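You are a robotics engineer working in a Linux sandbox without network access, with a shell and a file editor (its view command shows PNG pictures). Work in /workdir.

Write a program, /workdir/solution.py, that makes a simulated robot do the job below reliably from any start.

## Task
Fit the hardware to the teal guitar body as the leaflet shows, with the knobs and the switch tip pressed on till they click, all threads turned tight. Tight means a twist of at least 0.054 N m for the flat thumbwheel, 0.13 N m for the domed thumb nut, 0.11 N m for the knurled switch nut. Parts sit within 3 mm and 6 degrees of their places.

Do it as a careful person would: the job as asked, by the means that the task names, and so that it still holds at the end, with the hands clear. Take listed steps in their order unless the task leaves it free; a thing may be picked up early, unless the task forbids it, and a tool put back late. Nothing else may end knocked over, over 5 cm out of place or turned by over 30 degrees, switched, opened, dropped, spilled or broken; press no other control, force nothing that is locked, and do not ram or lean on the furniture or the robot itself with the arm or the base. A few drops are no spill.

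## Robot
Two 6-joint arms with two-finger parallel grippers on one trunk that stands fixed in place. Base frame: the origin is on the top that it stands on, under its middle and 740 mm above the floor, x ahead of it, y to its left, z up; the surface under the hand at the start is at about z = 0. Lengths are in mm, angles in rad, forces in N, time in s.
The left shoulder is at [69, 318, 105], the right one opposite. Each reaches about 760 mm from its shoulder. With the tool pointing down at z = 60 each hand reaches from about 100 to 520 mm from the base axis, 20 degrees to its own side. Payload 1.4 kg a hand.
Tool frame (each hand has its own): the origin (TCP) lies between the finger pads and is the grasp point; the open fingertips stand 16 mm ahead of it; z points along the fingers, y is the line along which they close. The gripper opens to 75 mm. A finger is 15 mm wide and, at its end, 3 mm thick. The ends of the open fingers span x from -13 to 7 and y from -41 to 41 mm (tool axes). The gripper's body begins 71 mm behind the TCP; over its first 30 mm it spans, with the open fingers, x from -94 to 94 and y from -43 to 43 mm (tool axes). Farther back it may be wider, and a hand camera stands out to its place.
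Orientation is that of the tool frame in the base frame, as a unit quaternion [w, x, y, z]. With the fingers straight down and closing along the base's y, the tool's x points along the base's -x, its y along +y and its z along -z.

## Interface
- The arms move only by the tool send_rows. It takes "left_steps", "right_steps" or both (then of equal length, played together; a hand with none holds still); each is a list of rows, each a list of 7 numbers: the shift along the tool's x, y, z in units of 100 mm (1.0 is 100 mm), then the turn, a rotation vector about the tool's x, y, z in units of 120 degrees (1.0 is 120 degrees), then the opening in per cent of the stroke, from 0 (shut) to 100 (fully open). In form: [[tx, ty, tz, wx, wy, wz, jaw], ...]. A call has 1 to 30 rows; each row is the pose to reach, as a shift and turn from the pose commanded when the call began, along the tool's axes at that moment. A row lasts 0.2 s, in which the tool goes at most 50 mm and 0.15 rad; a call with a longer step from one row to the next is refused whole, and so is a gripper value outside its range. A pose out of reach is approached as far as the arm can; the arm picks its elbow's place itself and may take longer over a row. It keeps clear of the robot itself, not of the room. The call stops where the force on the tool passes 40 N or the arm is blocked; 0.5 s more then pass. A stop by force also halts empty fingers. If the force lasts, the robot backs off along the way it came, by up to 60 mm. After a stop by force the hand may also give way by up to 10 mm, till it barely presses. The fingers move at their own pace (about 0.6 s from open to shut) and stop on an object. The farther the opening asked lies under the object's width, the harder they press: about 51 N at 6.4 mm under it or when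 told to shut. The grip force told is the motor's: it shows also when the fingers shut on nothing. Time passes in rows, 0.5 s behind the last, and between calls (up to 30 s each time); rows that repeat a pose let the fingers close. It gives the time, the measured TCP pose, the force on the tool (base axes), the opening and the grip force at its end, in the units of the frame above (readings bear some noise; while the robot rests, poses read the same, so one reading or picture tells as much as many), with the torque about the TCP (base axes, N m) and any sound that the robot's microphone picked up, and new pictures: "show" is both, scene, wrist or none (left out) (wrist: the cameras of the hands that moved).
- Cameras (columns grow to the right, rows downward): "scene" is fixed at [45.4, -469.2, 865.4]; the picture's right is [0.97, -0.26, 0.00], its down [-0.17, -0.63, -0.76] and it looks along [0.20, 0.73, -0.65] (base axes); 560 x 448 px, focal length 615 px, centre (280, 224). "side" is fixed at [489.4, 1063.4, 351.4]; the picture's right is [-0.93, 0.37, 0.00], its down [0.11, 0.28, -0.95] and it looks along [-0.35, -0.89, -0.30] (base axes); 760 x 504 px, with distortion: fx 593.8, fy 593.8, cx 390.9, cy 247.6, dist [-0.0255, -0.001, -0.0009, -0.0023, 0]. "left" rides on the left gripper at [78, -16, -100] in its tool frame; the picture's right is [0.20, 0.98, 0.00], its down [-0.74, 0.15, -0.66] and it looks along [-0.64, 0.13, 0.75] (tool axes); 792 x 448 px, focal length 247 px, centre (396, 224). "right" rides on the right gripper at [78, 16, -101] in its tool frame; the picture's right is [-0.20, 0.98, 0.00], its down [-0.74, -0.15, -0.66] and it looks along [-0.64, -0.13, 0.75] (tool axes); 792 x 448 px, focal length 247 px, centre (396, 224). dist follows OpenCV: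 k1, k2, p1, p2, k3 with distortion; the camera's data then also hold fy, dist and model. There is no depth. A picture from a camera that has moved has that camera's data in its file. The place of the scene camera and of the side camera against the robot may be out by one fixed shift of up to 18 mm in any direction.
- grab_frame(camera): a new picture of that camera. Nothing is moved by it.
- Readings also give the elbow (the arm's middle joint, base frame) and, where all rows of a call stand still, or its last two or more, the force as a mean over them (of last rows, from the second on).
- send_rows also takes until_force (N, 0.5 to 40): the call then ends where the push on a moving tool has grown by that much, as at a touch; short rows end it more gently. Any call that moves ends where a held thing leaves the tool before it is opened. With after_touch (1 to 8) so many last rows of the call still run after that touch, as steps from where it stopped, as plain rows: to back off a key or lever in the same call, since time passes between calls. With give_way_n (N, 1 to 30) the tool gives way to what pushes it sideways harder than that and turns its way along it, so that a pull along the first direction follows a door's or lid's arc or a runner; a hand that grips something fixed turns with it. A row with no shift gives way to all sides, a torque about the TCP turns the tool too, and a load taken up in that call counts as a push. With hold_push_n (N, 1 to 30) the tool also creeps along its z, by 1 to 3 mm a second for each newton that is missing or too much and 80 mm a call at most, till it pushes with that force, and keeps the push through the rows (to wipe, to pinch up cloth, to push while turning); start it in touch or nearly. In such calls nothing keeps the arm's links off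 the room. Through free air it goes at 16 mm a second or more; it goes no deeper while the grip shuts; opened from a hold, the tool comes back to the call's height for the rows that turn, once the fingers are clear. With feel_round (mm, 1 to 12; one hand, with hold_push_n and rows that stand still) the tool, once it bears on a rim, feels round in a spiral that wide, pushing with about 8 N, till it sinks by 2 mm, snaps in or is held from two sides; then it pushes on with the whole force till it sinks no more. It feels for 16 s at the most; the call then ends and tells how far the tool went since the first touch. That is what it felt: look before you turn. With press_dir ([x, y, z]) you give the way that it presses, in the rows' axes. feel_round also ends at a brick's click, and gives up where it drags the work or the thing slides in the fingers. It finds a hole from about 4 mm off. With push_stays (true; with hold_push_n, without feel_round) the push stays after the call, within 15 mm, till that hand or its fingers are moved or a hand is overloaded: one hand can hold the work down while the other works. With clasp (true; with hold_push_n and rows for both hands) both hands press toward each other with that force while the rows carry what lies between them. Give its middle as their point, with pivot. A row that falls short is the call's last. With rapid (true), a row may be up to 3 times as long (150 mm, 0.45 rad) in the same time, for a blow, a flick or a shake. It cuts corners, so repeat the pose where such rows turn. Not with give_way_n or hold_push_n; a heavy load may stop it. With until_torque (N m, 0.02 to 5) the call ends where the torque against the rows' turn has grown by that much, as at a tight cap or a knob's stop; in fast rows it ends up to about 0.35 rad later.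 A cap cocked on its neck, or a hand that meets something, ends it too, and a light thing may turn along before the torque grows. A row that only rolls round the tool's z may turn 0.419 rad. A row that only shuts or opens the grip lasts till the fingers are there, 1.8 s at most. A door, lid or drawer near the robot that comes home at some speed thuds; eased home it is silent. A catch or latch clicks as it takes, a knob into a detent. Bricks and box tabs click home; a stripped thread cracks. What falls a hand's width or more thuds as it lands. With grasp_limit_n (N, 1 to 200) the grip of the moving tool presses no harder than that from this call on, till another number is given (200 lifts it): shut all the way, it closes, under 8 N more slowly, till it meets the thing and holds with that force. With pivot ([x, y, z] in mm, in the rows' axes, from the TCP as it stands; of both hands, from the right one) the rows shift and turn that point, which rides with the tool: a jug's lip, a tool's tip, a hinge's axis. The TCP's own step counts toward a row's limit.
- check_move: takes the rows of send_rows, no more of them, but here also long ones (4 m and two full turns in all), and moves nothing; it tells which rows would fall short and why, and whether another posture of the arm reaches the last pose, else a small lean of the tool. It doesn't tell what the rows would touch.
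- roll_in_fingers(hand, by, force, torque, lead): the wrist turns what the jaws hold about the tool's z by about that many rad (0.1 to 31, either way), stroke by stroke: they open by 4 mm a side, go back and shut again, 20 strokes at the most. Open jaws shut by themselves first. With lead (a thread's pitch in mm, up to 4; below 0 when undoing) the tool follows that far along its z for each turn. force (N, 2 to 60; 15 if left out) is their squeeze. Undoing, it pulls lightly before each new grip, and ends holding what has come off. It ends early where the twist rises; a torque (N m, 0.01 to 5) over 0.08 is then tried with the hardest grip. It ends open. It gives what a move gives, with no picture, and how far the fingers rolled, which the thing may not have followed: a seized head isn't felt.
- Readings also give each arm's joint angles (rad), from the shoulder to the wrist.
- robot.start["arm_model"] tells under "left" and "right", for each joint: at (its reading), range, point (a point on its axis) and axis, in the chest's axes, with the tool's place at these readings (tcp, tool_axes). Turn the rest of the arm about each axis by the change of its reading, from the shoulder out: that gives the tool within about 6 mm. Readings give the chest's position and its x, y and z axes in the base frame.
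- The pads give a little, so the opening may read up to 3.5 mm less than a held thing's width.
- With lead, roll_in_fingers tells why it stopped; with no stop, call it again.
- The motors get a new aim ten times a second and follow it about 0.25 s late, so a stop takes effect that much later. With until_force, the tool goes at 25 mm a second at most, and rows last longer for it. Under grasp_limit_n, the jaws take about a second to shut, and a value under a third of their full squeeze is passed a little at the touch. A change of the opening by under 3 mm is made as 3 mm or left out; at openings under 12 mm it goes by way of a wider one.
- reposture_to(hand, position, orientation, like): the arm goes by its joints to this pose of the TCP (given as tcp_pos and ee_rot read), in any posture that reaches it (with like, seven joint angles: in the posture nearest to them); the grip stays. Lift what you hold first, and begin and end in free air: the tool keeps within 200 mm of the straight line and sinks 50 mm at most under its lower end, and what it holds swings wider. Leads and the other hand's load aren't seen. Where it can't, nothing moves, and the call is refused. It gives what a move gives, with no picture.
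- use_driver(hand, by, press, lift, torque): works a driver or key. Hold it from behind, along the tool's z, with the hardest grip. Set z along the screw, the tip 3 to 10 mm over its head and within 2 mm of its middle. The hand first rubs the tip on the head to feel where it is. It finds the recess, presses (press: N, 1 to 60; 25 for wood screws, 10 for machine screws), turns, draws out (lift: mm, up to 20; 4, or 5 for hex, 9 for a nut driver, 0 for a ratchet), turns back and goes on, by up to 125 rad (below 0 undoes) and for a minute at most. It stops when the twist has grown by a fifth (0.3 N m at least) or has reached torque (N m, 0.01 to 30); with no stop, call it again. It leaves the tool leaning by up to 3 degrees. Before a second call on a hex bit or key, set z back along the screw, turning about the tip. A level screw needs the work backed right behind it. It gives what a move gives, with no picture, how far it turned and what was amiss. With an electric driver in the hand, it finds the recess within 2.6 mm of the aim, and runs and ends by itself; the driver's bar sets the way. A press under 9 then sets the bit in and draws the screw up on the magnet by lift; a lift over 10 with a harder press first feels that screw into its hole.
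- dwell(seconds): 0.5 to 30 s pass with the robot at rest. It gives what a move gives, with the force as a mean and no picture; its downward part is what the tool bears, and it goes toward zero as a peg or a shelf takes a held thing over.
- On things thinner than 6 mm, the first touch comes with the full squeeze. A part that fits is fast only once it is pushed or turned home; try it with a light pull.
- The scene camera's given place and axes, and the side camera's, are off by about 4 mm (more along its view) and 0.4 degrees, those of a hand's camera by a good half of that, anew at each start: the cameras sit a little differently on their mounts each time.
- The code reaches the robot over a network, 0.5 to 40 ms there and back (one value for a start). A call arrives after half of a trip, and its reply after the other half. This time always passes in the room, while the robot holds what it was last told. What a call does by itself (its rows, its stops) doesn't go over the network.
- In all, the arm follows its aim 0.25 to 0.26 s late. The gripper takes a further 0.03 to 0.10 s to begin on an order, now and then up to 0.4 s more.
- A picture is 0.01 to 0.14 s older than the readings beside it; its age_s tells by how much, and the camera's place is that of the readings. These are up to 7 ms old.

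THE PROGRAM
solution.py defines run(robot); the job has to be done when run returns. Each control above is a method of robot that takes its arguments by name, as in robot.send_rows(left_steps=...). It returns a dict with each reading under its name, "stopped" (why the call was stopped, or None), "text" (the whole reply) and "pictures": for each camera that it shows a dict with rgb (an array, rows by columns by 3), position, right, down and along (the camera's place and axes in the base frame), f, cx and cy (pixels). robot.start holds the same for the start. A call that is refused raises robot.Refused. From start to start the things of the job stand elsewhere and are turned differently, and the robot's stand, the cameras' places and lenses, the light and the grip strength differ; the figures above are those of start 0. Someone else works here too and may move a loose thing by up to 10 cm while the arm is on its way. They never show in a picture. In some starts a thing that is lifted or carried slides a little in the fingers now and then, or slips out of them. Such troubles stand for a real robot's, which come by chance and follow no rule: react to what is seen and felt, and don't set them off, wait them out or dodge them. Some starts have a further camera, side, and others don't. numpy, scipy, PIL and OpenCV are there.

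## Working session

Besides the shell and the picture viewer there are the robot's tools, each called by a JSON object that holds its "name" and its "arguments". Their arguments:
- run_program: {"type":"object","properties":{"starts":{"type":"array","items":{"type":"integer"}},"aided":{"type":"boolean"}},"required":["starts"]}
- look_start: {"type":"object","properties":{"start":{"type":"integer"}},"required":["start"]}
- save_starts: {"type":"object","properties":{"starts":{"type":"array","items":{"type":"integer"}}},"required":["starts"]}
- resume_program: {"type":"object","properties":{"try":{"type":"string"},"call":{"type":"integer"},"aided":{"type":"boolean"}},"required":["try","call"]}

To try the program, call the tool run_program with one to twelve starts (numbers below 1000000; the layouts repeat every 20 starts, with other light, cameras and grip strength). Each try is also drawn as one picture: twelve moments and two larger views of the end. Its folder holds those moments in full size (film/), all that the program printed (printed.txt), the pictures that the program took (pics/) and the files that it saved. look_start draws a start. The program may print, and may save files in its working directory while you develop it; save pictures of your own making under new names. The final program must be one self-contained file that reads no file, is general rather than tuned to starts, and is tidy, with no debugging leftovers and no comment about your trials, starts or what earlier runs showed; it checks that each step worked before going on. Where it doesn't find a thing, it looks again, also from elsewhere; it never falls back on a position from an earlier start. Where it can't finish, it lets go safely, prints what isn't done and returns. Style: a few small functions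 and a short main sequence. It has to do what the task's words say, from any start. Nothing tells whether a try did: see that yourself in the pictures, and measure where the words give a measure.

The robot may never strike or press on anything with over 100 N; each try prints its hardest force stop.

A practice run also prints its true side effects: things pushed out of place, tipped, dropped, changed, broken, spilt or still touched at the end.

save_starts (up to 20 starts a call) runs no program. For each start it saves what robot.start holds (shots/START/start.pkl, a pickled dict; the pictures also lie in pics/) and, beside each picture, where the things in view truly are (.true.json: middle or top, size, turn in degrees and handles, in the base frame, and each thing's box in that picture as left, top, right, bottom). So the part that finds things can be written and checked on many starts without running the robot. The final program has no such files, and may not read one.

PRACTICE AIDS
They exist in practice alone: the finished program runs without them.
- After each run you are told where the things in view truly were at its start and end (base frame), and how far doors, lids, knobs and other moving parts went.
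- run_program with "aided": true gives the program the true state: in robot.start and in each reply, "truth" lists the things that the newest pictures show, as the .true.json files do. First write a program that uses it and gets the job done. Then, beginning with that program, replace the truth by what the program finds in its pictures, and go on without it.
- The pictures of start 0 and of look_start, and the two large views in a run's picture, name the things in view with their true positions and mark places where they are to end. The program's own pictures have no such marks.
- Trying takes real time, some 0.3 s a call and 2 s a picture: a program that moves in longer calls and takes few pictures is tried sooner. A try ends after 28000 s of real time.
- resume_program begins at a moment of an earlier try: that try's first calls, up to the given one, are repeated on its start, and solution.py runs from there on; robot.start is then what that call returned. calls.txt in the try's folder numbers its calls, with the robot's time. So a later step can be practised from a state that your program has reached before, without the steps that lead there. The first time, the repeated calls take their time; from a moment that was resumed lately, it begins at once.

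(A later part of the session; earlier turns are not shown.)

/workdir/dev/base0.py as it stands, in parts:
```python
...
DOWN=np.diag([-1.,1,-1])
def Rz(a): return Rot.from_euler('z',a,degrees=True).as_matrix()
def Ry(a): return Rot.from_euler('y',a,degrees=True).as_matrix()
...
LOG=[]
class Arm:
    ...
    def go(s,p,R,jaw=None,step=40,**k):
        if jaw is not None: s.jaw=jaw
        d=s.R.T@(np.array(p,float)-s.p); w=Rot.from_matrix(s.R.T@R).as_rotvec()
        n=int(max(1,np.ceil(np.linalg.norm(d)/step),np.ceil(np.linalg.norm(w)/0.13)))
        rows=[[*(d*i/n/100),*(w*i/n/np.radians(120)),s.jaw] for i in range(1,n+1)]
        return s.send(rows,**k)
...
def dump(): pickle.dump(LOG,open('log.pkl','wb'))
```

View /workdir/view/a.jpg

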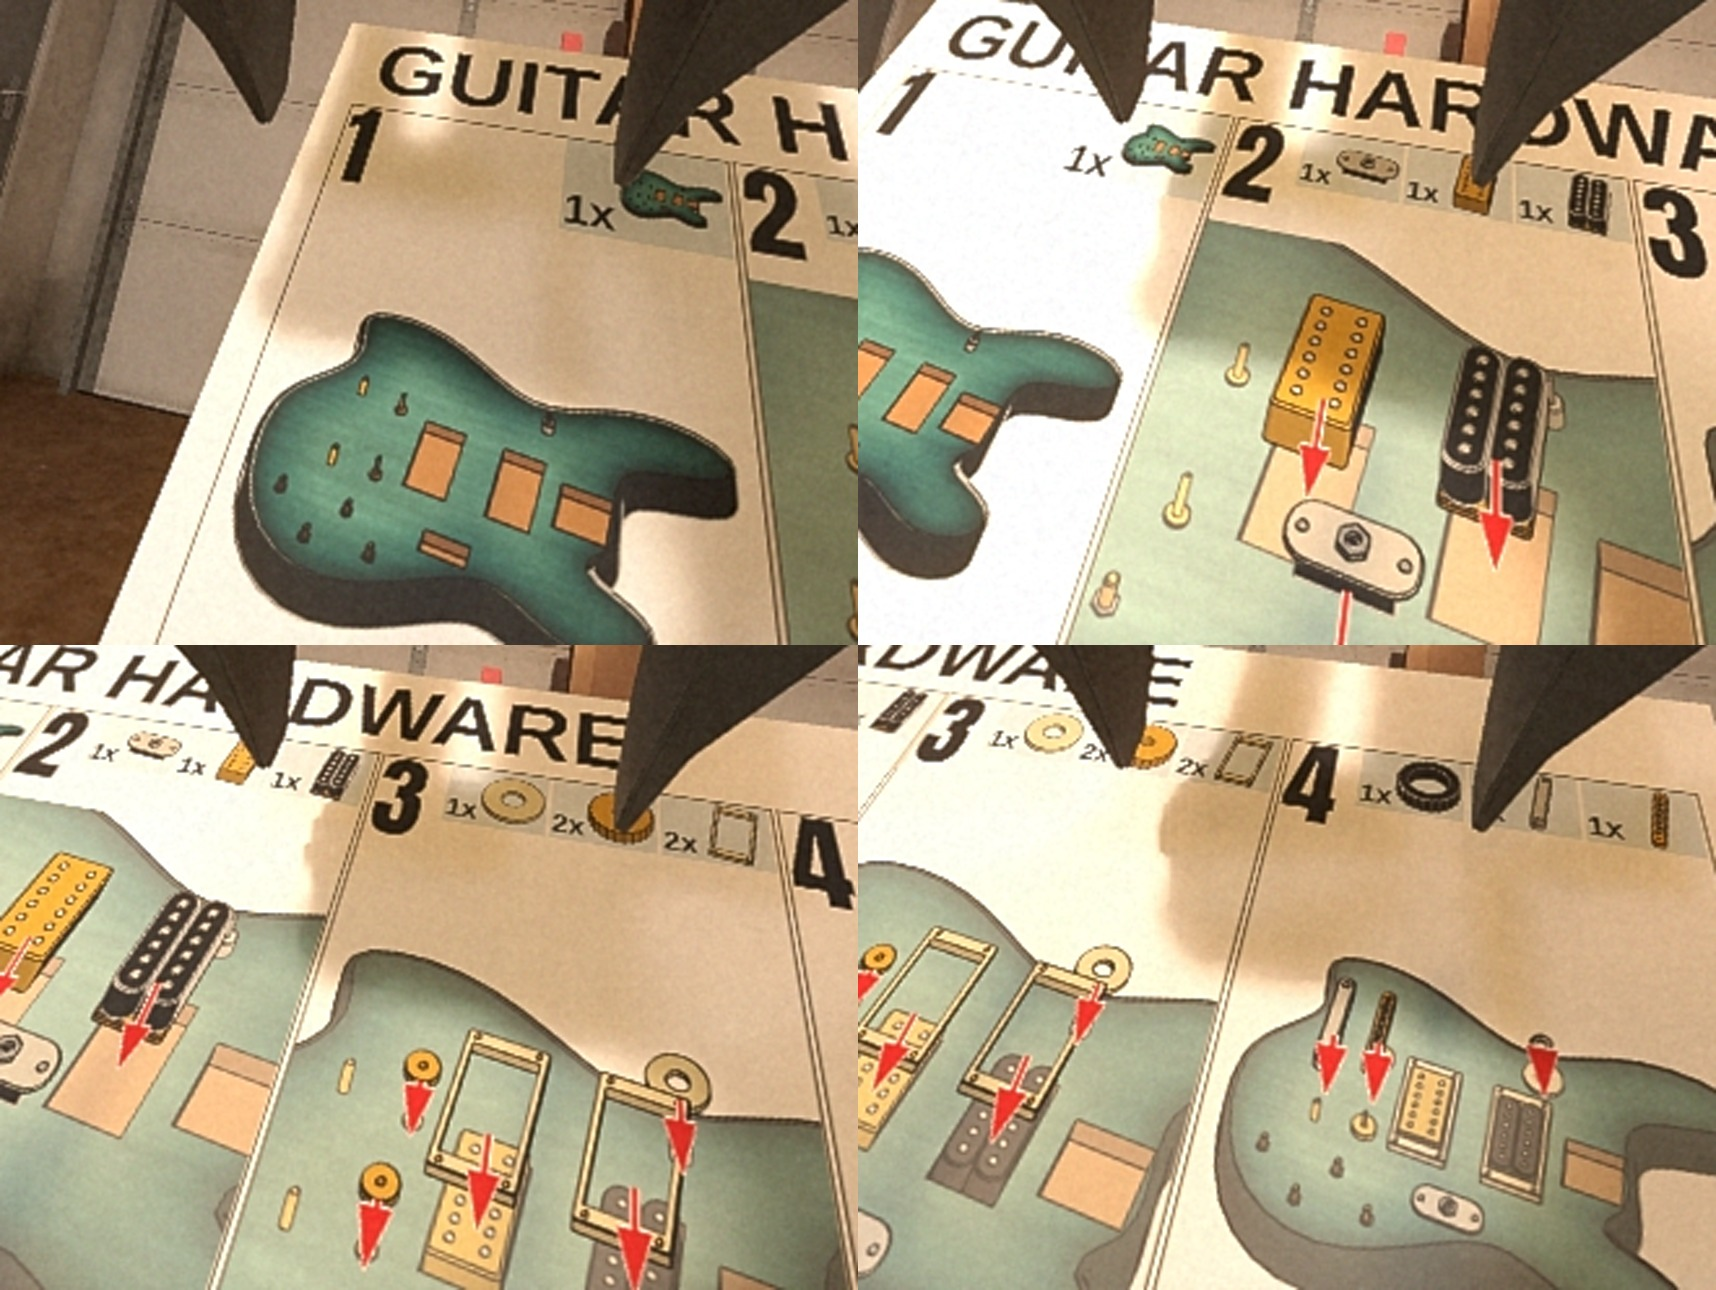

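View /workdir/view/b.jpg

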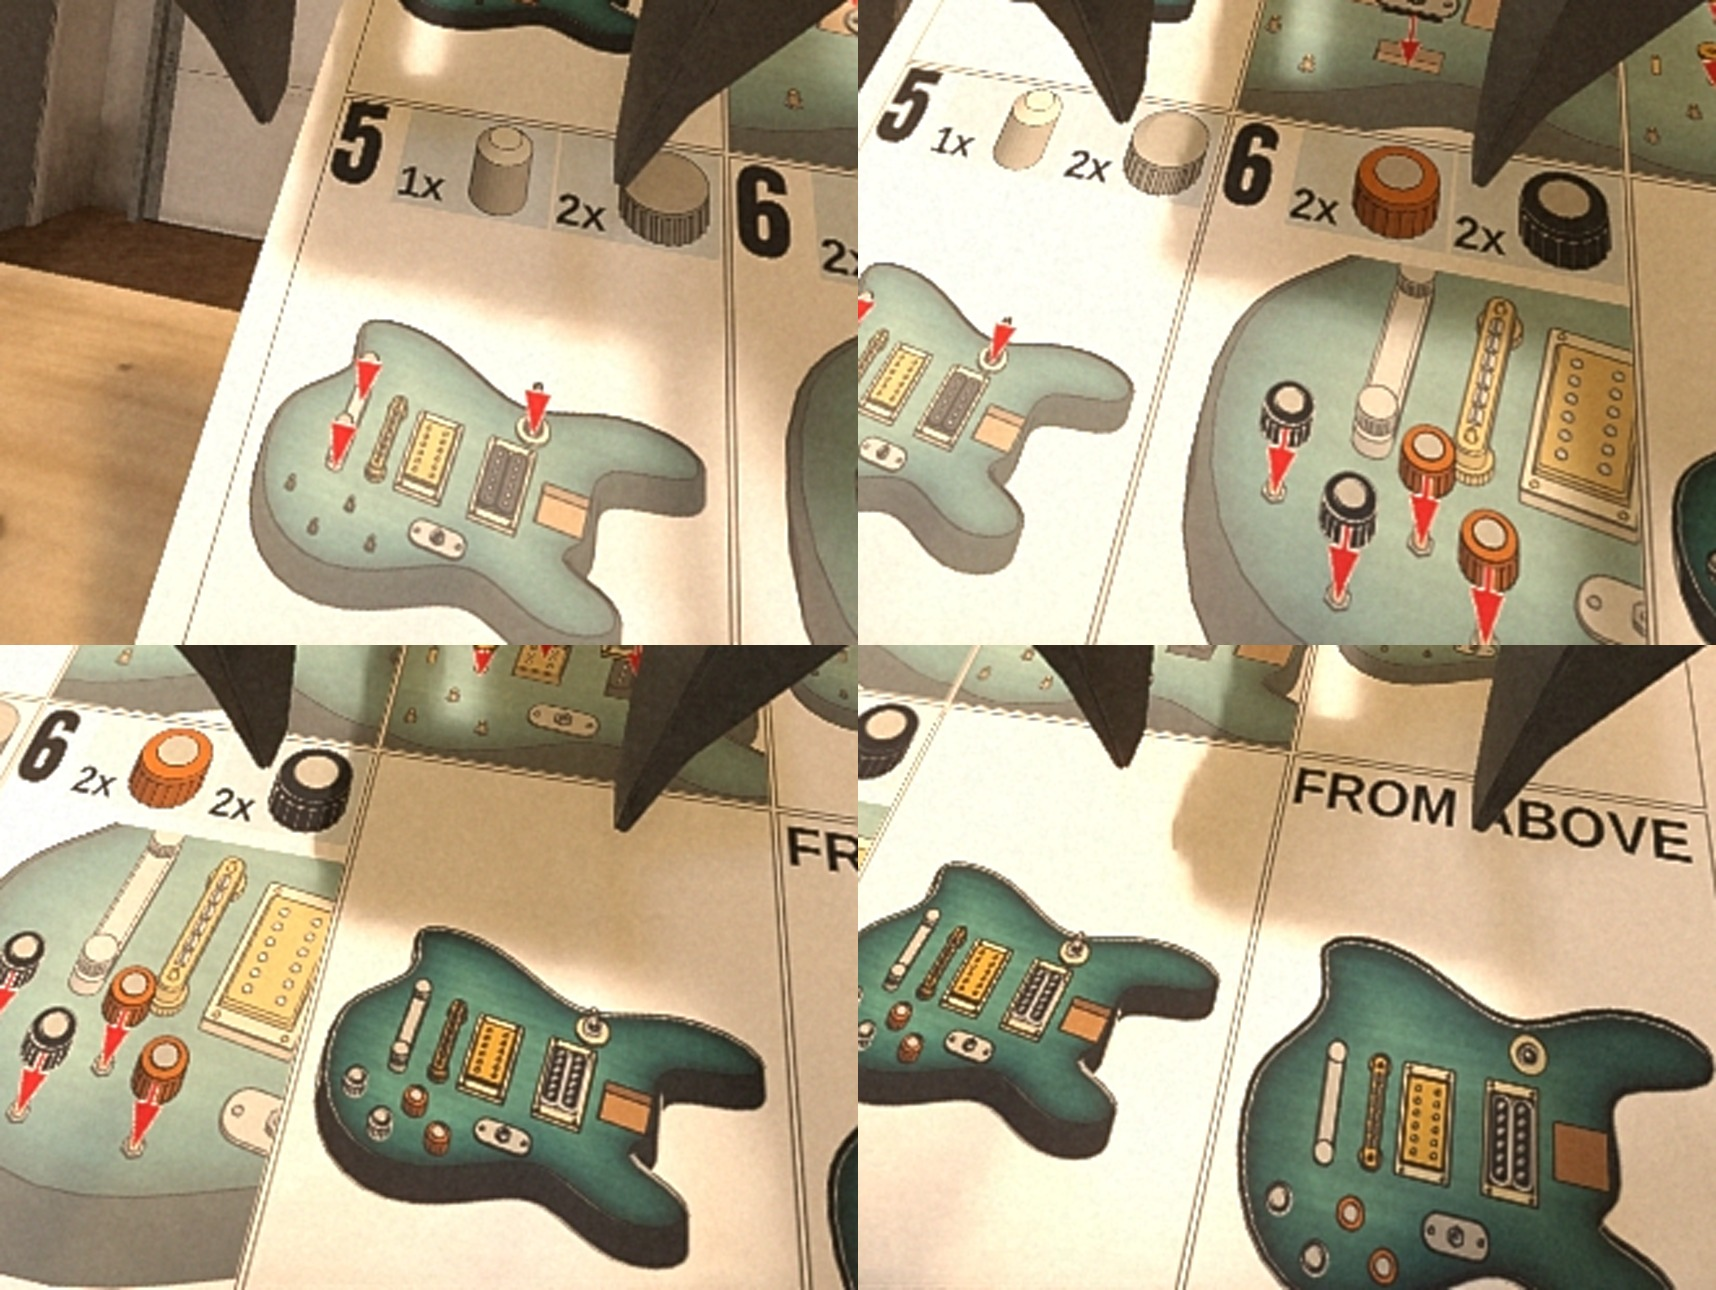

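```bash
cd /workdir
python3 -c "import torch" ; pip list 2>/dev/null | head -40; which gcc g++ cc
cat dev/base0.py > solution.py; cat >> solution.py <<'E'
def run(robot):
    L=Arm(robot,'left')
    def v(tag,p,R):
        r=L.go(p,R); print(tag,np.round(p),L.p,Rot.from_matrix(L.R@R.T).as_rotvec(degrees=True).round(2),r['stopped'],L.F,r['left_joint angles'])
        g=robot.grab_frame(camera='left'); LOG.append((tag,r,g['pictures']['left']))
    L.go([300,450,160],DOWN)
    for p,yaw,tilt in [([200,480,165],45,0),([300,520,165],30,0),([420,500,165],15,0),([480,450,150],0,0),([400,380,165],0,0),([300,350,165],0,0),([260,230,165],-30,0),
        ([330,200,165],0,0),([400,120,165],0,0),([400,20,160],0,0),([330,50,165],-45,0),([360,0,160],-90,0),([330,130,165],-90,0),([420,60,130],-60,0),
        ([300,100,110],-40,0),([340,130,110],0,0),([400,140,110],0,0),([430,-10,110],-30,0),([330,40,110],-30,0),([280,140,110],-90,0),([380,80,110],-110,0),([380,180,120],60,0),([330,180,120],50,15),
        ([330,120,95],0,25),([400,120,95],0,25),([440,-20,95],-30,25),([330,80,95],-80,25),([400,80,95],-80,25),([300,160,95],0,25),
        ]:
        v('b',p,Rz(yaw)@Ry(-tilt)@DOWN)
    L.go([300,250,120],DOWN)
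    for n,p,yaw in [('tip',[185,210],-35),('black',[230,325],-34),('gold',[306,317],-7),('ring',[375,330],0),('jack',[441,422],26),('bridge',[495,496],0),('tail',[549,496],5),('nut',[385,420],20),
        ('knob',[359,473],30),('knobo',[288,484],30),('washer',[271,415],30),('dome',[251,536],45),('wheel',[210,513],45)]:
        for back,z,tl in [(-25,50,0),(0,48,0),(-45,50,20)]:
            R=Rz(yaw)@Ry(-tl)@DOWN
            v(n,np.array([*p,z])-back*(Rz(yaw)@[1,0,0]),R)
    dump()
E
```

```text
Traceback (most recent call last):
  File "<string>", line 1, in <module>
    import torch
ModuleNotFoundError: No module named 'torch'
which: no gcc in (/usr/local/sbin:/usr/local/bin:/usr/sbin:/usr/bin:/sbin:/bin)
which: no g++ in (/usr/local/sbin:/usr/local/bin:/usr/sbin:/usr/bin:/sbin:/bin)
which: no cc in (/usr/local/sbin:/usr/local/bin:/usr/sbin:/usr/bin:/sbin:/bin)
```

{"name": "run_program", "arguments": {"starts": [0]}}

```text
start 0: the program ran to its end; ended at 89 s after 138 calls; force stops 0; side effects: none; picture: runs/005_start0/film.png
truly, at the start (base frame, mm): open black pickup middle [230.0, 325.0, 13.0], turned -34.0 degrees; cream pickup ring middle [375.0, 330.0, 4.0], turned 0.0 degrees; covered gold pickup middle [306.0, 317.0, 13.0], turned -7.0 degrees; cream pickup ring middle [455.0, 327.0, 4.0], turned 12.0 degrees; saddle bridge middle [495.0, 496.0, 7.0], turned -2.0 degrees; tailpiece middle [549.0, 496.0, 7.0], turned 5.0 degrees; jack plate middle [441.0, 422.0, 9.0], turned -64.0 degrees; cream switch washer middle [271.0, 415.0, 2.0], turned -67.0 degrees; flat thumbwheel middle [151.0, 505.0, 3.0], turned -61.0 degrees; domed thumb nut middle [251.0, 536.0, 7.0], turned -86.0 degrees; flat thumbwheel middle [210.0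, 513.0, 3.0], turned -62.0 degrees; domed thumb nut middle [176.0, 430.0, 7.0], turned -87.0 degrees; black knob middle [294.0, 551.0, 8.0], turned -86.0 degrees; black knob middle [359.0, 473.0, 8.0], turned -71.0 degrees; orange knob middle [288.0, 484.0, 8.0], turned -87.0 degrees; orange knob middle [140.0, 306.0, 8.0], turned -126.0 degrees
truly, at the end (base frame, mm): open black pickup middle [230.0, 325.0, 13.0], turned -34.0 degrees; cream pickup ring middle [427.0, 284.0, 4.0], turned -42.0 degrees; covered gold pickup middle [425.0, 345.0, 13.0], turned -47.0 degrees; cream pickup ring middle [494.0, 253.0, 4.0], turned -1.0 degrees; saddle bridge middle [495.0, 496.0, 7.0], turned -2.0 degrees; tailpiece middle [549.0, 496.0, 7.0], turned 5.0 degrees; jack plate middle [441.0, 422.0, 9.0], turned -64.0 degrees; cream switch washer middle [271.0, 415.0, 2.0], turned -67.0 degrees; flat thumbwheel middle [151.0, 505.0, 3.0], turned -61.0 degrees; domed thumb nut middle [251.0, 536.0, 7.0], turned -86.0 degrees; flat thumbwheel middle [210.0, 513.0, 3.0], turned -62.0 degrees; domed thumb nut middle [176.0, 430.0, 7.0], turned -87.0 degrees; black knob middle [294.0, 551.0, 8.0], turned -86.0 degrees; black knob middle [359.0, 473.0, 8.0], turned -71.0 degrees; orange knob middle [288.0, 484.0, 8.0], turned -87.0 degrees; orange knob middle [140.0, 306.0, 8.0], turned -126.0 degrees
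tail [594. 500.  50.] [544.4 497.   47.3] [-0.47  4.11 -4.  ] None [-0.8 -0.2  0. ] [-0.389, 1.171, 0.0, 0.305, 1.407, 1.466, -0.358]
nut [408. 429.  50.] [410.  428.   48.4] [-0.11 -0.02  0.28] None [4.6 1.8 0.3] [-0.353, 0.59, 0.0, 1.363, 1.189, 1.569, 0.002]
nut [385. 420.  48.] [385.1 419.8  49.2] [0.23 0.04 0.04] None [3.5 1.7 0.1] [-0.351, 0.485, 0.0, 1.522, 1.134, 1.574, -0.002]
nut [427. 435.  50.] [427.7 436.5  48.8] [-0.08  0.22  0.11] None [4.4 1.5 0.2] [-0.356, 0.34, 0.0, 1.728, 0.728, 1.569, -0.005]
knob [381. 486.  50.] [380.4 482.1  50.9] [ 0.09 -0.33 -0.09] None [-5.4 -4.2 -0.7] [-0.518, 0.567, 0.0, 1.389, 1.18, 1.569, 0.003]
knob [359. 473.  48.] [359.9 473.3  46.3] [-0.34  0.38 -0.2 ] None [3.1 1.7 0.9] [-0.524, 0.494, 0.0, 1.52, 1.134, 1.569, -0.003]
knob [398. 496.  50.] [397.1 495.6  51.3] [ 0.31 -0.19 -0.06] None [3.  0.9 0.6] [-0.524, 0.323, 0.0, 1.742, 0.723, 1.573, -0.003]
knobo [310. 496.  50.] [308.1 495.   51.8] [-0.16 -0.28  0.38] None [-2.4 -1.1  0. ] [-0.653, 0.363, 0.0, 1.686, 1.091, 1.566, -0.122]
knobo [288. 484.  48.] [290.7 485.   47. ] [ 0.08  0.14 -0.34] None [4.3 2.1 0.5] [-0.654, 0.298, 0.0, 1.796, 1.051, 1.573, -0.136]
knobo [327. 506.  50.] [325.7 507.5  49.2] [0.11 0.48 0.05] None [1.1 0.9 0.5] [-0.665, 0.141, 0.0, 1.976, 0.682, 1.529, -0.136]
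washer [293. 428.  50.] [292.5 427.4  50. ] [ 0.1  -0.8   0.27] None [0.8 0.  0.1] [-0.508, 0.173, 0.0, 1.937, 1.021, 1.566, 0.021]
washer [271. 415.  48.] [272.8 416.2  47.1] [-0.29  0.63 -0.2 ] None [2.2 1.6 1.2] [-0.503, 0.115, 0.0, 2.021, 1.018, 1.571, 0.017]
washer [310. 438.  50.] [309.3 436.3  51.5] [ 0.02  0.11 -0.22] None [2.4 2.3 1.7] [-0.499, -0.065, 0.0, 2.182, 0.677, 1.578, 0.019]
dome [269. 554.  50.] [268.7 552.6  49.2] [ 0.24 -0.27  0.28] None [-2.7 -2.2 -1. ] [-0.869, 0.407, 0.0, 1.635, 1.093, 1.571, -0.08]
dome [251. 536.  48.] [251.1 535.8  46.5] [-0.41  0.08 -0.33] None [ 3.3  3.9 -0.2] [-0.878, 0.33, 0.0, 1.754, 1.063, 1.567, -0.096]
dome [283. 568.  50.] [281.  569.   51.6] [0.05 0.18 0.4 ] None [3.4 4.  1. ] [-0.887, 0.175, 0.0, 1.929, 0.693, 1.541, -0.089]
wheel [228. 531.  50.] [226.6 528.8  51.4] [ 0.24 -0.27  0.03] None [-1.2 -2.2  0.5] [-0.922, 0.239, 0.0, 1.852, 1.045, 1.571, -0.134]
wheel [210. 513.  48.] [210.3 512.9  47. ] [-0.21 -0.09  0.18] None [-0.7 -3.6 -1. ] [-0.934, 0.169, 0.0, 1.955, 1.018, 1.567, -0.147]
wheel [242. 545.  50.] [242.6 546.5  50.2] [ 0.31  0.45 -0.27] None [2.1 3.5 0.2] [-0.935, 0.023, 0.0, 2.101, 0.672, 1.527, -0.148]
```

View /workdir/runs/005_start0/film.png

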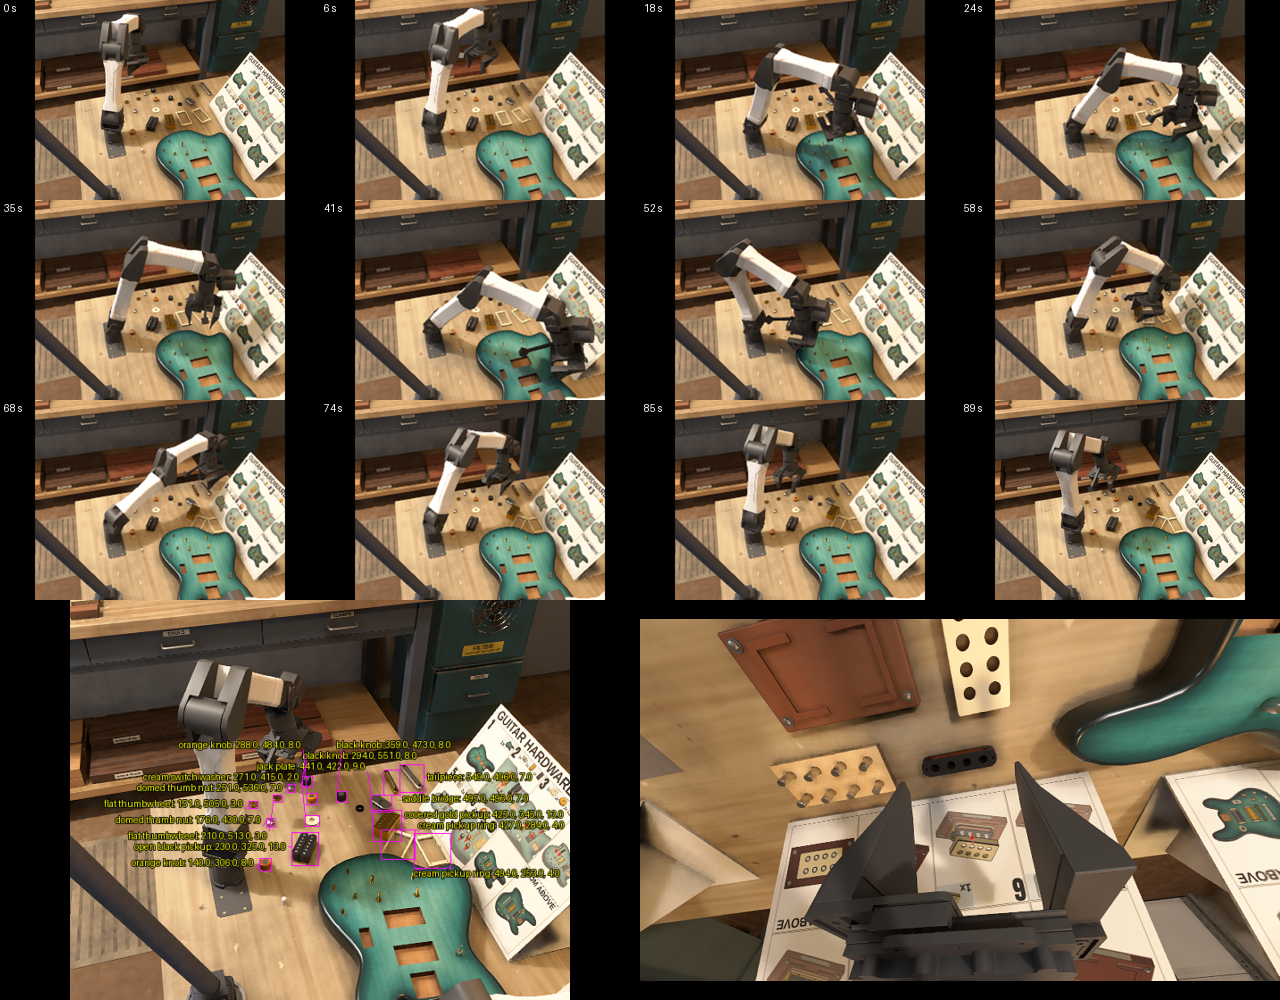

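```bash
cd /workdir && cat > dev/sheet.py <<'E'
import cv2,numpy as np
def sheet(ims,n,path,labels=None):
    ims=[i.copy() for i in ims]
    if labels is not None:
        for i,l in zip(ims,labels): cv2.putText(i,str(l),(4,16),0,0.55,(0,0,0),3);cv2.putText(i,str(l),(4,16),0,0.55,(0,255,255),1)
    H=max(i.shape[0] for i in ims); W=max(i.shape[1] for i in ims)
    ims=[cv2.copyMakeBorder(i,0,H-i.shape[0],0,W-i.shape[1],0) for i in ims]
    while len(ims)%n: ims.append(np.zeros_like(ims[0]))
    cv2.imwrite(path,np.vstack([np.hstack(ims[i:i+n]) for i in range(0,len(ims),n)]),[1,90])
E
cd dev; python3 -c "
import pickle
from sheet import *
L=pickle.load(open('../runs/005_start0/log.pkl','rb'))
ims=[np.ascontiguousarray(l[2]['rgb'][:,:,::-1]) for l in L]
idx=[0,1,2,5,7,8,10,11,12,15,19,20]
sheet([cv2.resize(ims[i],None,fx=.7,fy=.7,interpolation=cv2.INTER_AREA) for i in idx],3,'../view/a.jpg',idx)
"
```

```text
(no output)
```

View /workdir/view/a.jpg

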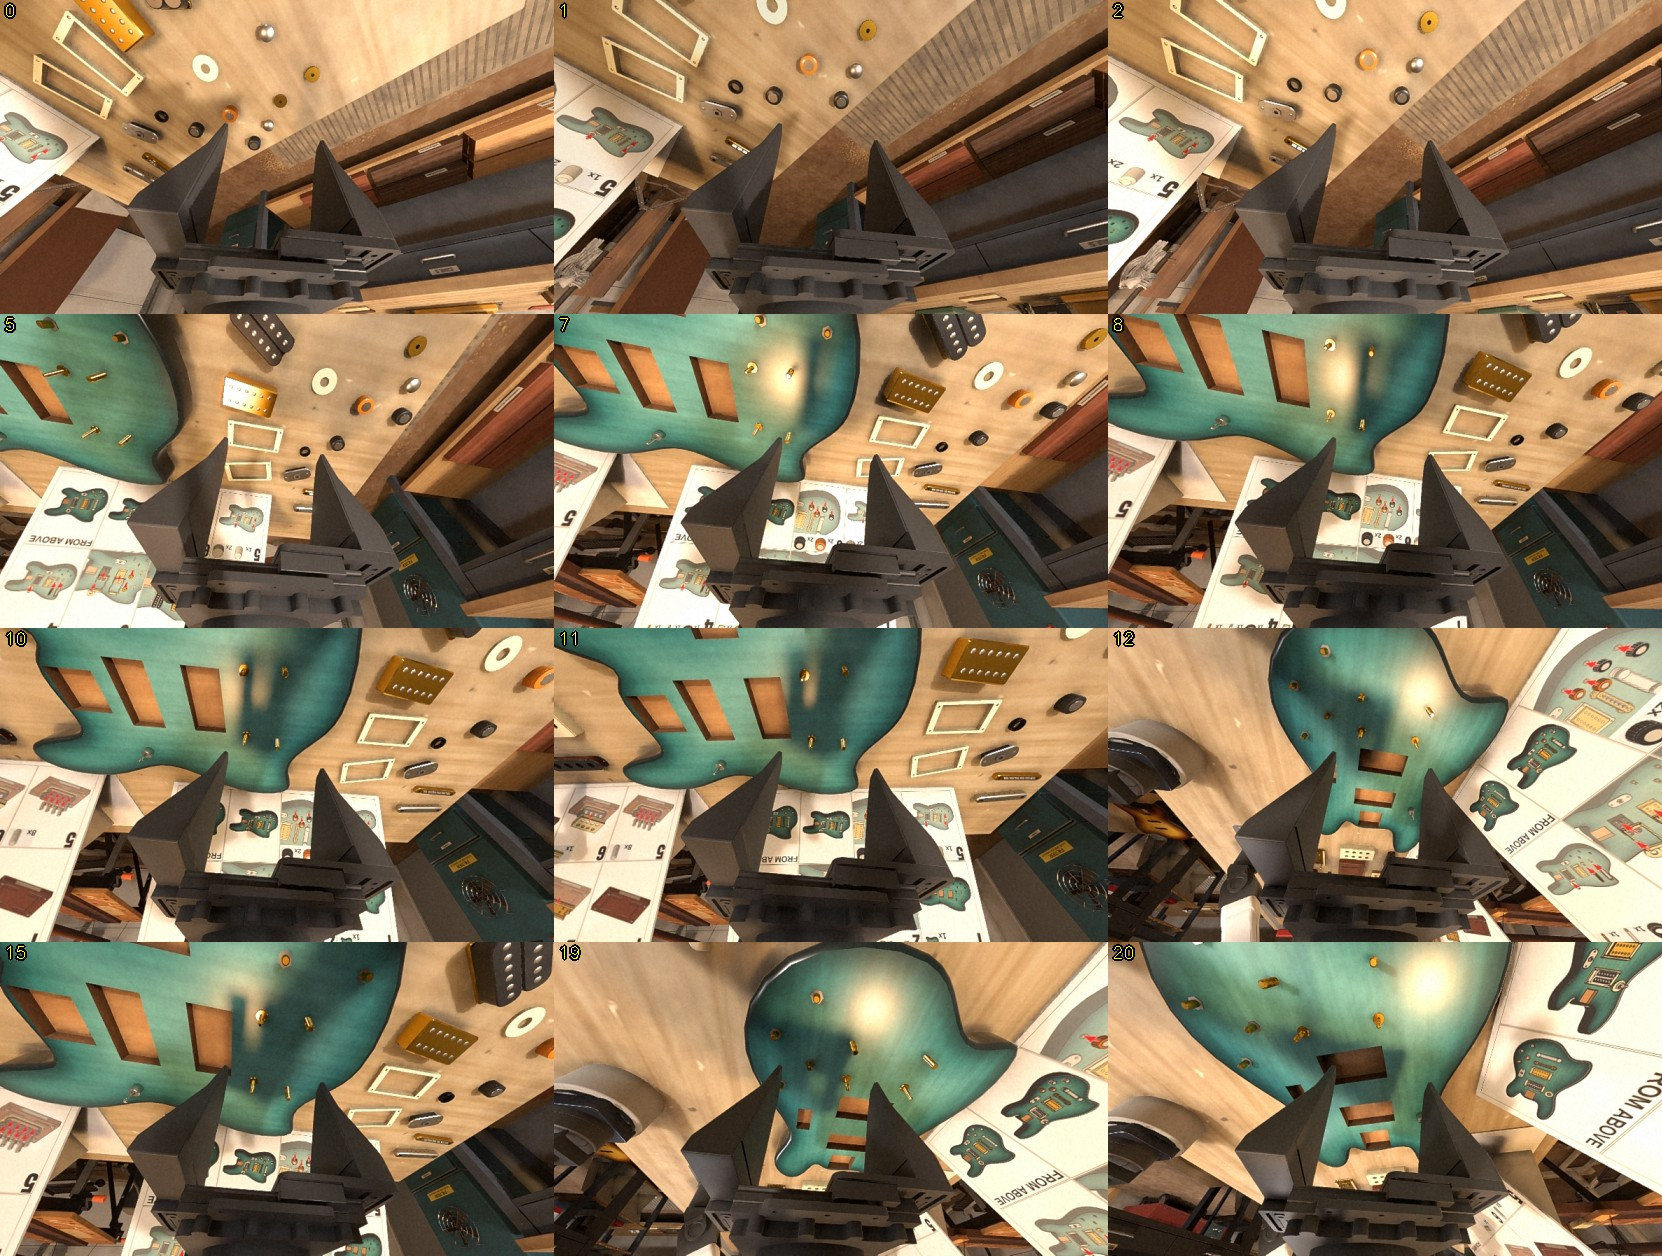

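```bash
cd /workdir/dev; head -45 ../runs/005_start0/printed.txt | cut -c1-170; python3 -c "
import pickle
from sheet import *
L=pickle.load(open('../runs/005_start0/log.pkl','rb'))
ims=[np.ascontiguousarray(l[2]['rgb'][:,:,::-1]) for l in L]
idx=[29,30,32,33,35,36,38,39,41,42,44,45,47,48,50,51,53,56,59,62,63,65,66,67]
sheet([cv2.resize(ims[i][0:280,270:550],None,fx=1,fy=1,interpolation=cv2.INTER_CUBIC) for i in idx],6,'../view/a.jpg',idx)
"
```

```text
b [200 480 165] [200.4 481.9 165. ] [ 0.04 -0.11 -0.33] None [2.  1.7 0.5] [-0.892, 0.012, 0.0, 1.653, 1.473, 1.571, -0.112]
b [300 520 165] [285.4 515.8 166.6] [ 0.26 -0.52  2.05] None [-3.1 -0.8 -2.7] [-0.74, 0.333, 0.0, 1.267, 1.532, 1.567, -0.18]
b [420 500 165] [295.8 514.  165. ] [ 0.32 -0.65 15.6 ] None [-2.8 -2.2 -2. ] [-0.714, 0.358, 0.0, 1.239, 1.532, 1.567, -0.18]
b [480 450 150] [323.  503.9 160.2] [ 0.46 -1.16 25.88] None [-2.2 -1.2 -0.1] [-0.635, 0.407, 0.0, 1.189, 1.525, 1.569, -0.183]
b [400 380 165] [355.8 452.2 159.2] [ 0.34 -0.57 15.29] None [-4.2 -2.4 -1.7] [-0.45, 0.415, 0.0, 1.182, 1.532, 1.573, -0.183]
b [300 350 165] [299.8 349.3 164. ] [-0.34 -0.11 -0.23] None [1.8 1.1 2. ] [-0.175, 0.068, 0.0, 1.599, 1.473, 1.566, -0.178]
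b [260 230 165] [259.  228.8 166.8] [ 0.17  0.19 -0.02] None [-1.8  0.9 -1.6] [0.375, -0.051, 0.0, 1.709, 1.487, 1.573, -0.148]
b [330 200 165] [330.8 200.7 165.6] [ 0.23 -0.34 -0.34] None [-1.4  0.9 -1.4] [0.309, 0.23, 0.0, 1.403, 1.501, 1.576, 0.304]
b [400 120 165] [355.5 173.9 162.7] [ 0.11 -0.46  0.23] None [-0.8  1.6  0.5] [0.358, 0.361, 0.0, 1.244, 1.529, 1.576, 0.361]
b [400  20 160] [357.8 162.4 161.2] [ 0.   -0.57  0.23] None [-0.1 -0.6  0.4] [0.384, 0.386, 0.0, 1.216, 1.529, 1.574, 0.387]
b [330  50 165] [354.3 146.6 160.5] [-0.38 -0.6  38.93] None [-1.6  0.6 -1. ] [0.438, 0.403, 0.0, 1.194, 1.532, 1.573, 0.332]
b [360   0 160] [353.5 134.3 159. ] [-0.96 -0.44 77.14] None [-3.1  2.5 -1.7] [0.482, 0.428, 0.0, 1.166, 1.532, 1.573, 0.257]
b [330 130 165] [331.7 129.6 164.1] [ 0.24  0.41 -0.16] None [ 0.7 -2.2  0.8] [0.668, 0.309, 0.0, 1.312, 1.529, 1.569, -0.906]
b [420  60 130] [357.4 106.9 153.4] [ -0.23  -0.4  -20.59] None [-2.7  1.5 -2.2] [0.66, 0.459, 0.0, 1.143, 1.532, 1.571, -0.747]
b [300 100 110] [301.6 101.5 108.9] [ 0.23  0.28 -0.13] None [ 5.7 -2.6  1.2] [0.689, 0.333, 0.0, 1.499, 1.316, 1.571, -0.01]
b [340 130 110] [338.6 128.5 112. ] [-0.23 -0.46 -0.23] None [ 3.3 -2.   2.1] [0.489, 0.353, 0.0, 1.459, 1.321, 1.571, 0.485]
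b [400 140 110] [398.8 143.2 110.8] [ 0.11 -0.11  0.11] None [-5.   1.9 -2.1] [0.389, 0.571, 0.0, 1.145, 1.426, 1.573, 0.391]
b [430 -10 110] [409.8  92.2 109.1] [-0.39 -0.13 20.71] None [1.6 0.3 0.5] [0.499, 0.747, 0.0, 0.86, 1.527, 1.567, 0.335]
b [330  40 110] [330.   39.2 107.9] [ 0.26  0.52 -0.16] None [ 2.7 -3.7  1.1] [0.742, 0.602, 0.0, 1.108, 1.44, 1.567, 0.215]
b [280 140 110] [280.1 138.7 109.4] [ 0.08 -0.08 -0.16] None [ 2.6 -1.4  1.6] [0.752, 0.11, 0.0, 1.77, 1.26, 1.573, -0.824]
b [380  80 110] [379.4  80.5 113.1] [-0.4  -0.42 -0.04] None [-2.5  1.4 -0.7] [0.709, 0.499, 0.0, 1.244, 1.386, 1.571, -1.213]
b [380 180 120] [381.2 179.9 118.1] [ 0.6   0.34 -0.41] None [-0.2  0.2  0.1] [0.239, 0.318, 0.0, 1.482, 1.349, 1.58, 1.279]
b [330 180 120] [330.3 180.8 120.7] [-0.43 -0.06  0.45] None [-1.5  1.5 -1.3] [0.414, 0.063, 0.0, 1.758, 1.244, 1.815, 1.285]
b [330 120  95] [329.3 120.6  94.6] [0.26 0.04 0.41] None [0.6 0.1 1.3] [0.646, 0.017, 0.0, 1.936, 0.838, 1.834, 0.607]
b [400 120  95] [397.8 119.1  95.5] [-0.26 -0.54 -0.41] None [-3.4  1.  -1.7] [0.532, 0.213, 0.0, 1.717, 0.817, 1.785, 0.483]
b [440 -20  95] [441.8 -18.6  94.8] [0.2  0.24 0.49] None [-6.5  4.2 -2.9] [0.707, 0.684, 0.0, 1.04, 0.993, 1.651, 0.175]
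b [330  80  95] [332.1  78.2  95.4] [ 0.09  0.09 -0.63] None [ 0.5 -0.5  0.6] [0.623, 0.136, 0.0, 1.799, 0.888, 1.267, -0.735]
b [400  80  95] [399.5  81.1  95.3] [-0.16 -0.19  0.09] None [-3.8  1.3 -0.4] [0.515, 0.347, 0.0, 1.534, 0.967, 1.237, -0.829]
b [300 160  95] [301.3 161.3  93.7] [-0.16  0.51  0.2 ] None [-1.4  0.9 -2.1] [0.578, -0.164, 0.0, 2.107, 0.833, 1.799, 0.539]
tip [205. 196.  50.] [216.7 194.9  60.4] [-1.09 -2.3   0.56] None [4.2 1.8 9.4] [0.597, -0.159, 0.0, 2.224, 1.033, 1.578, -0.005]
tip [185. 210.  48.] [212.2 195.9  59.6] [-2.8  -6.21  0.02] None [ 5.6  2.1 16.3] [0.618, -0.251, 0.0, 2.292, 0.986, 1.593, 0.009]
tip [222. 184.  50.] [212.1 196.   59.6] [ 8.8  10.26  0.25] None [ 6.1  3.1 16.8] [0.62, -0.251, 0.0, 2.292, 0.986, 1.593, 0.009]
black [251. 311.  50.] [212.1 196.   59.6] [-2.6  -6.16 -0.98] None [ 5.6  3.  17. ] [0.62, -0.251, 0.0, 2.292, 0.986, 1.593, 0.009]
black [230. 325.  48.] [212.1 196.   59.6] [-2.6  -6.16 -0.98] None [ 5.6  3.3 16.9] [0.62, -0.251, 0.0, 2.292, 0.986, 1.593, 0.009]
black [267. 300.  50.] [212.1 196.   59.6] [ 8.71 10.33 -0.74] None [ 5.7  2.3 17.2] [0.62, -0.251, 0.0, 2.292, 0.986, 1.595, 0.009]
gold [331. 314.  50.] [212.3 196.2  59.6] [ -1.1   -6.66 -27.95] None [ 4.4  1.6 17.6] [0.618, -0.25, 0.0, 2.292, 0.986, 1.595, 0.007]
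gold [306. 317.  48.] [212.3 196.2  59.6] [ -1.1   -6.66 -27.95] None [ 4.5  0.9 16.8] [0.618, -0.251, 0.0, 2.292, 0.986, 1.595, 0.007]
gold [351. 312.  50.] [212.3 196.2  59.6] [  6.11  12.2  -27.62] None [ 5.2  2.2 16.7] [0.618, -0.251, 0.0, 2.292, 0.986, 1.595, 0.007]
ring [400. 330.  50.] [338.5 338.2  35.6] [ 2.53 14.36  0.  ] None [-6.8 -2.7  8.4] [-0.086, 0.485, 0.0, 1.655, 1.25, 1.637, -0.077]
ring [375. 330.  48.] [394.3 336.6  31.9] [ 1.83 -4.59 -0.23] None [0.9 0.1 0.6] [-0.084, 0.386, 0.0, 1.728, 0.946, 1.597, -0.089]
ring [420. 330.  50.] [425.4 328.5  45.8] [-0.71 -0.98 -0.59] None [ 5.3  0.5 -0.4] [-0.089, 0.234, 0.0, 1.881, 0.661, 1.524, -0.087]
jack [463. 433.  50.] [462.8 430.8  52. ] [-0.21 -0.64 -0.23] None [-8.2 -3.5 -2.1] [-0.33, 0.819, 0.0, 0.965, 1.349, 1.564, 0.122]
jack [441. 422.  48.] [441.2 423.2  44. ] [-0.1   0.45  0.24] None [3.9 1.1 0.5] [-0.326, 0.723, 0.0, 1.162, 1.265, 1.571, 0.131]
jack [481. 442.  50.] [481.5 442.4  52.3] [0.07 0.14 0.09] None [ 4.2  2.4 -0.1] [-0.321, 0.541, 0.0, 1.422, 0.834, 1.618, 0.127]
bridge [520. 496.  50.] [507.3 478.6  53.8] [ 1.49 -6.31  7.35] None [-5.6 -2.4 -0.6] [-0.361, 1.101, 0.0, 0.417, 1.511, 1.564, -0.232]
```

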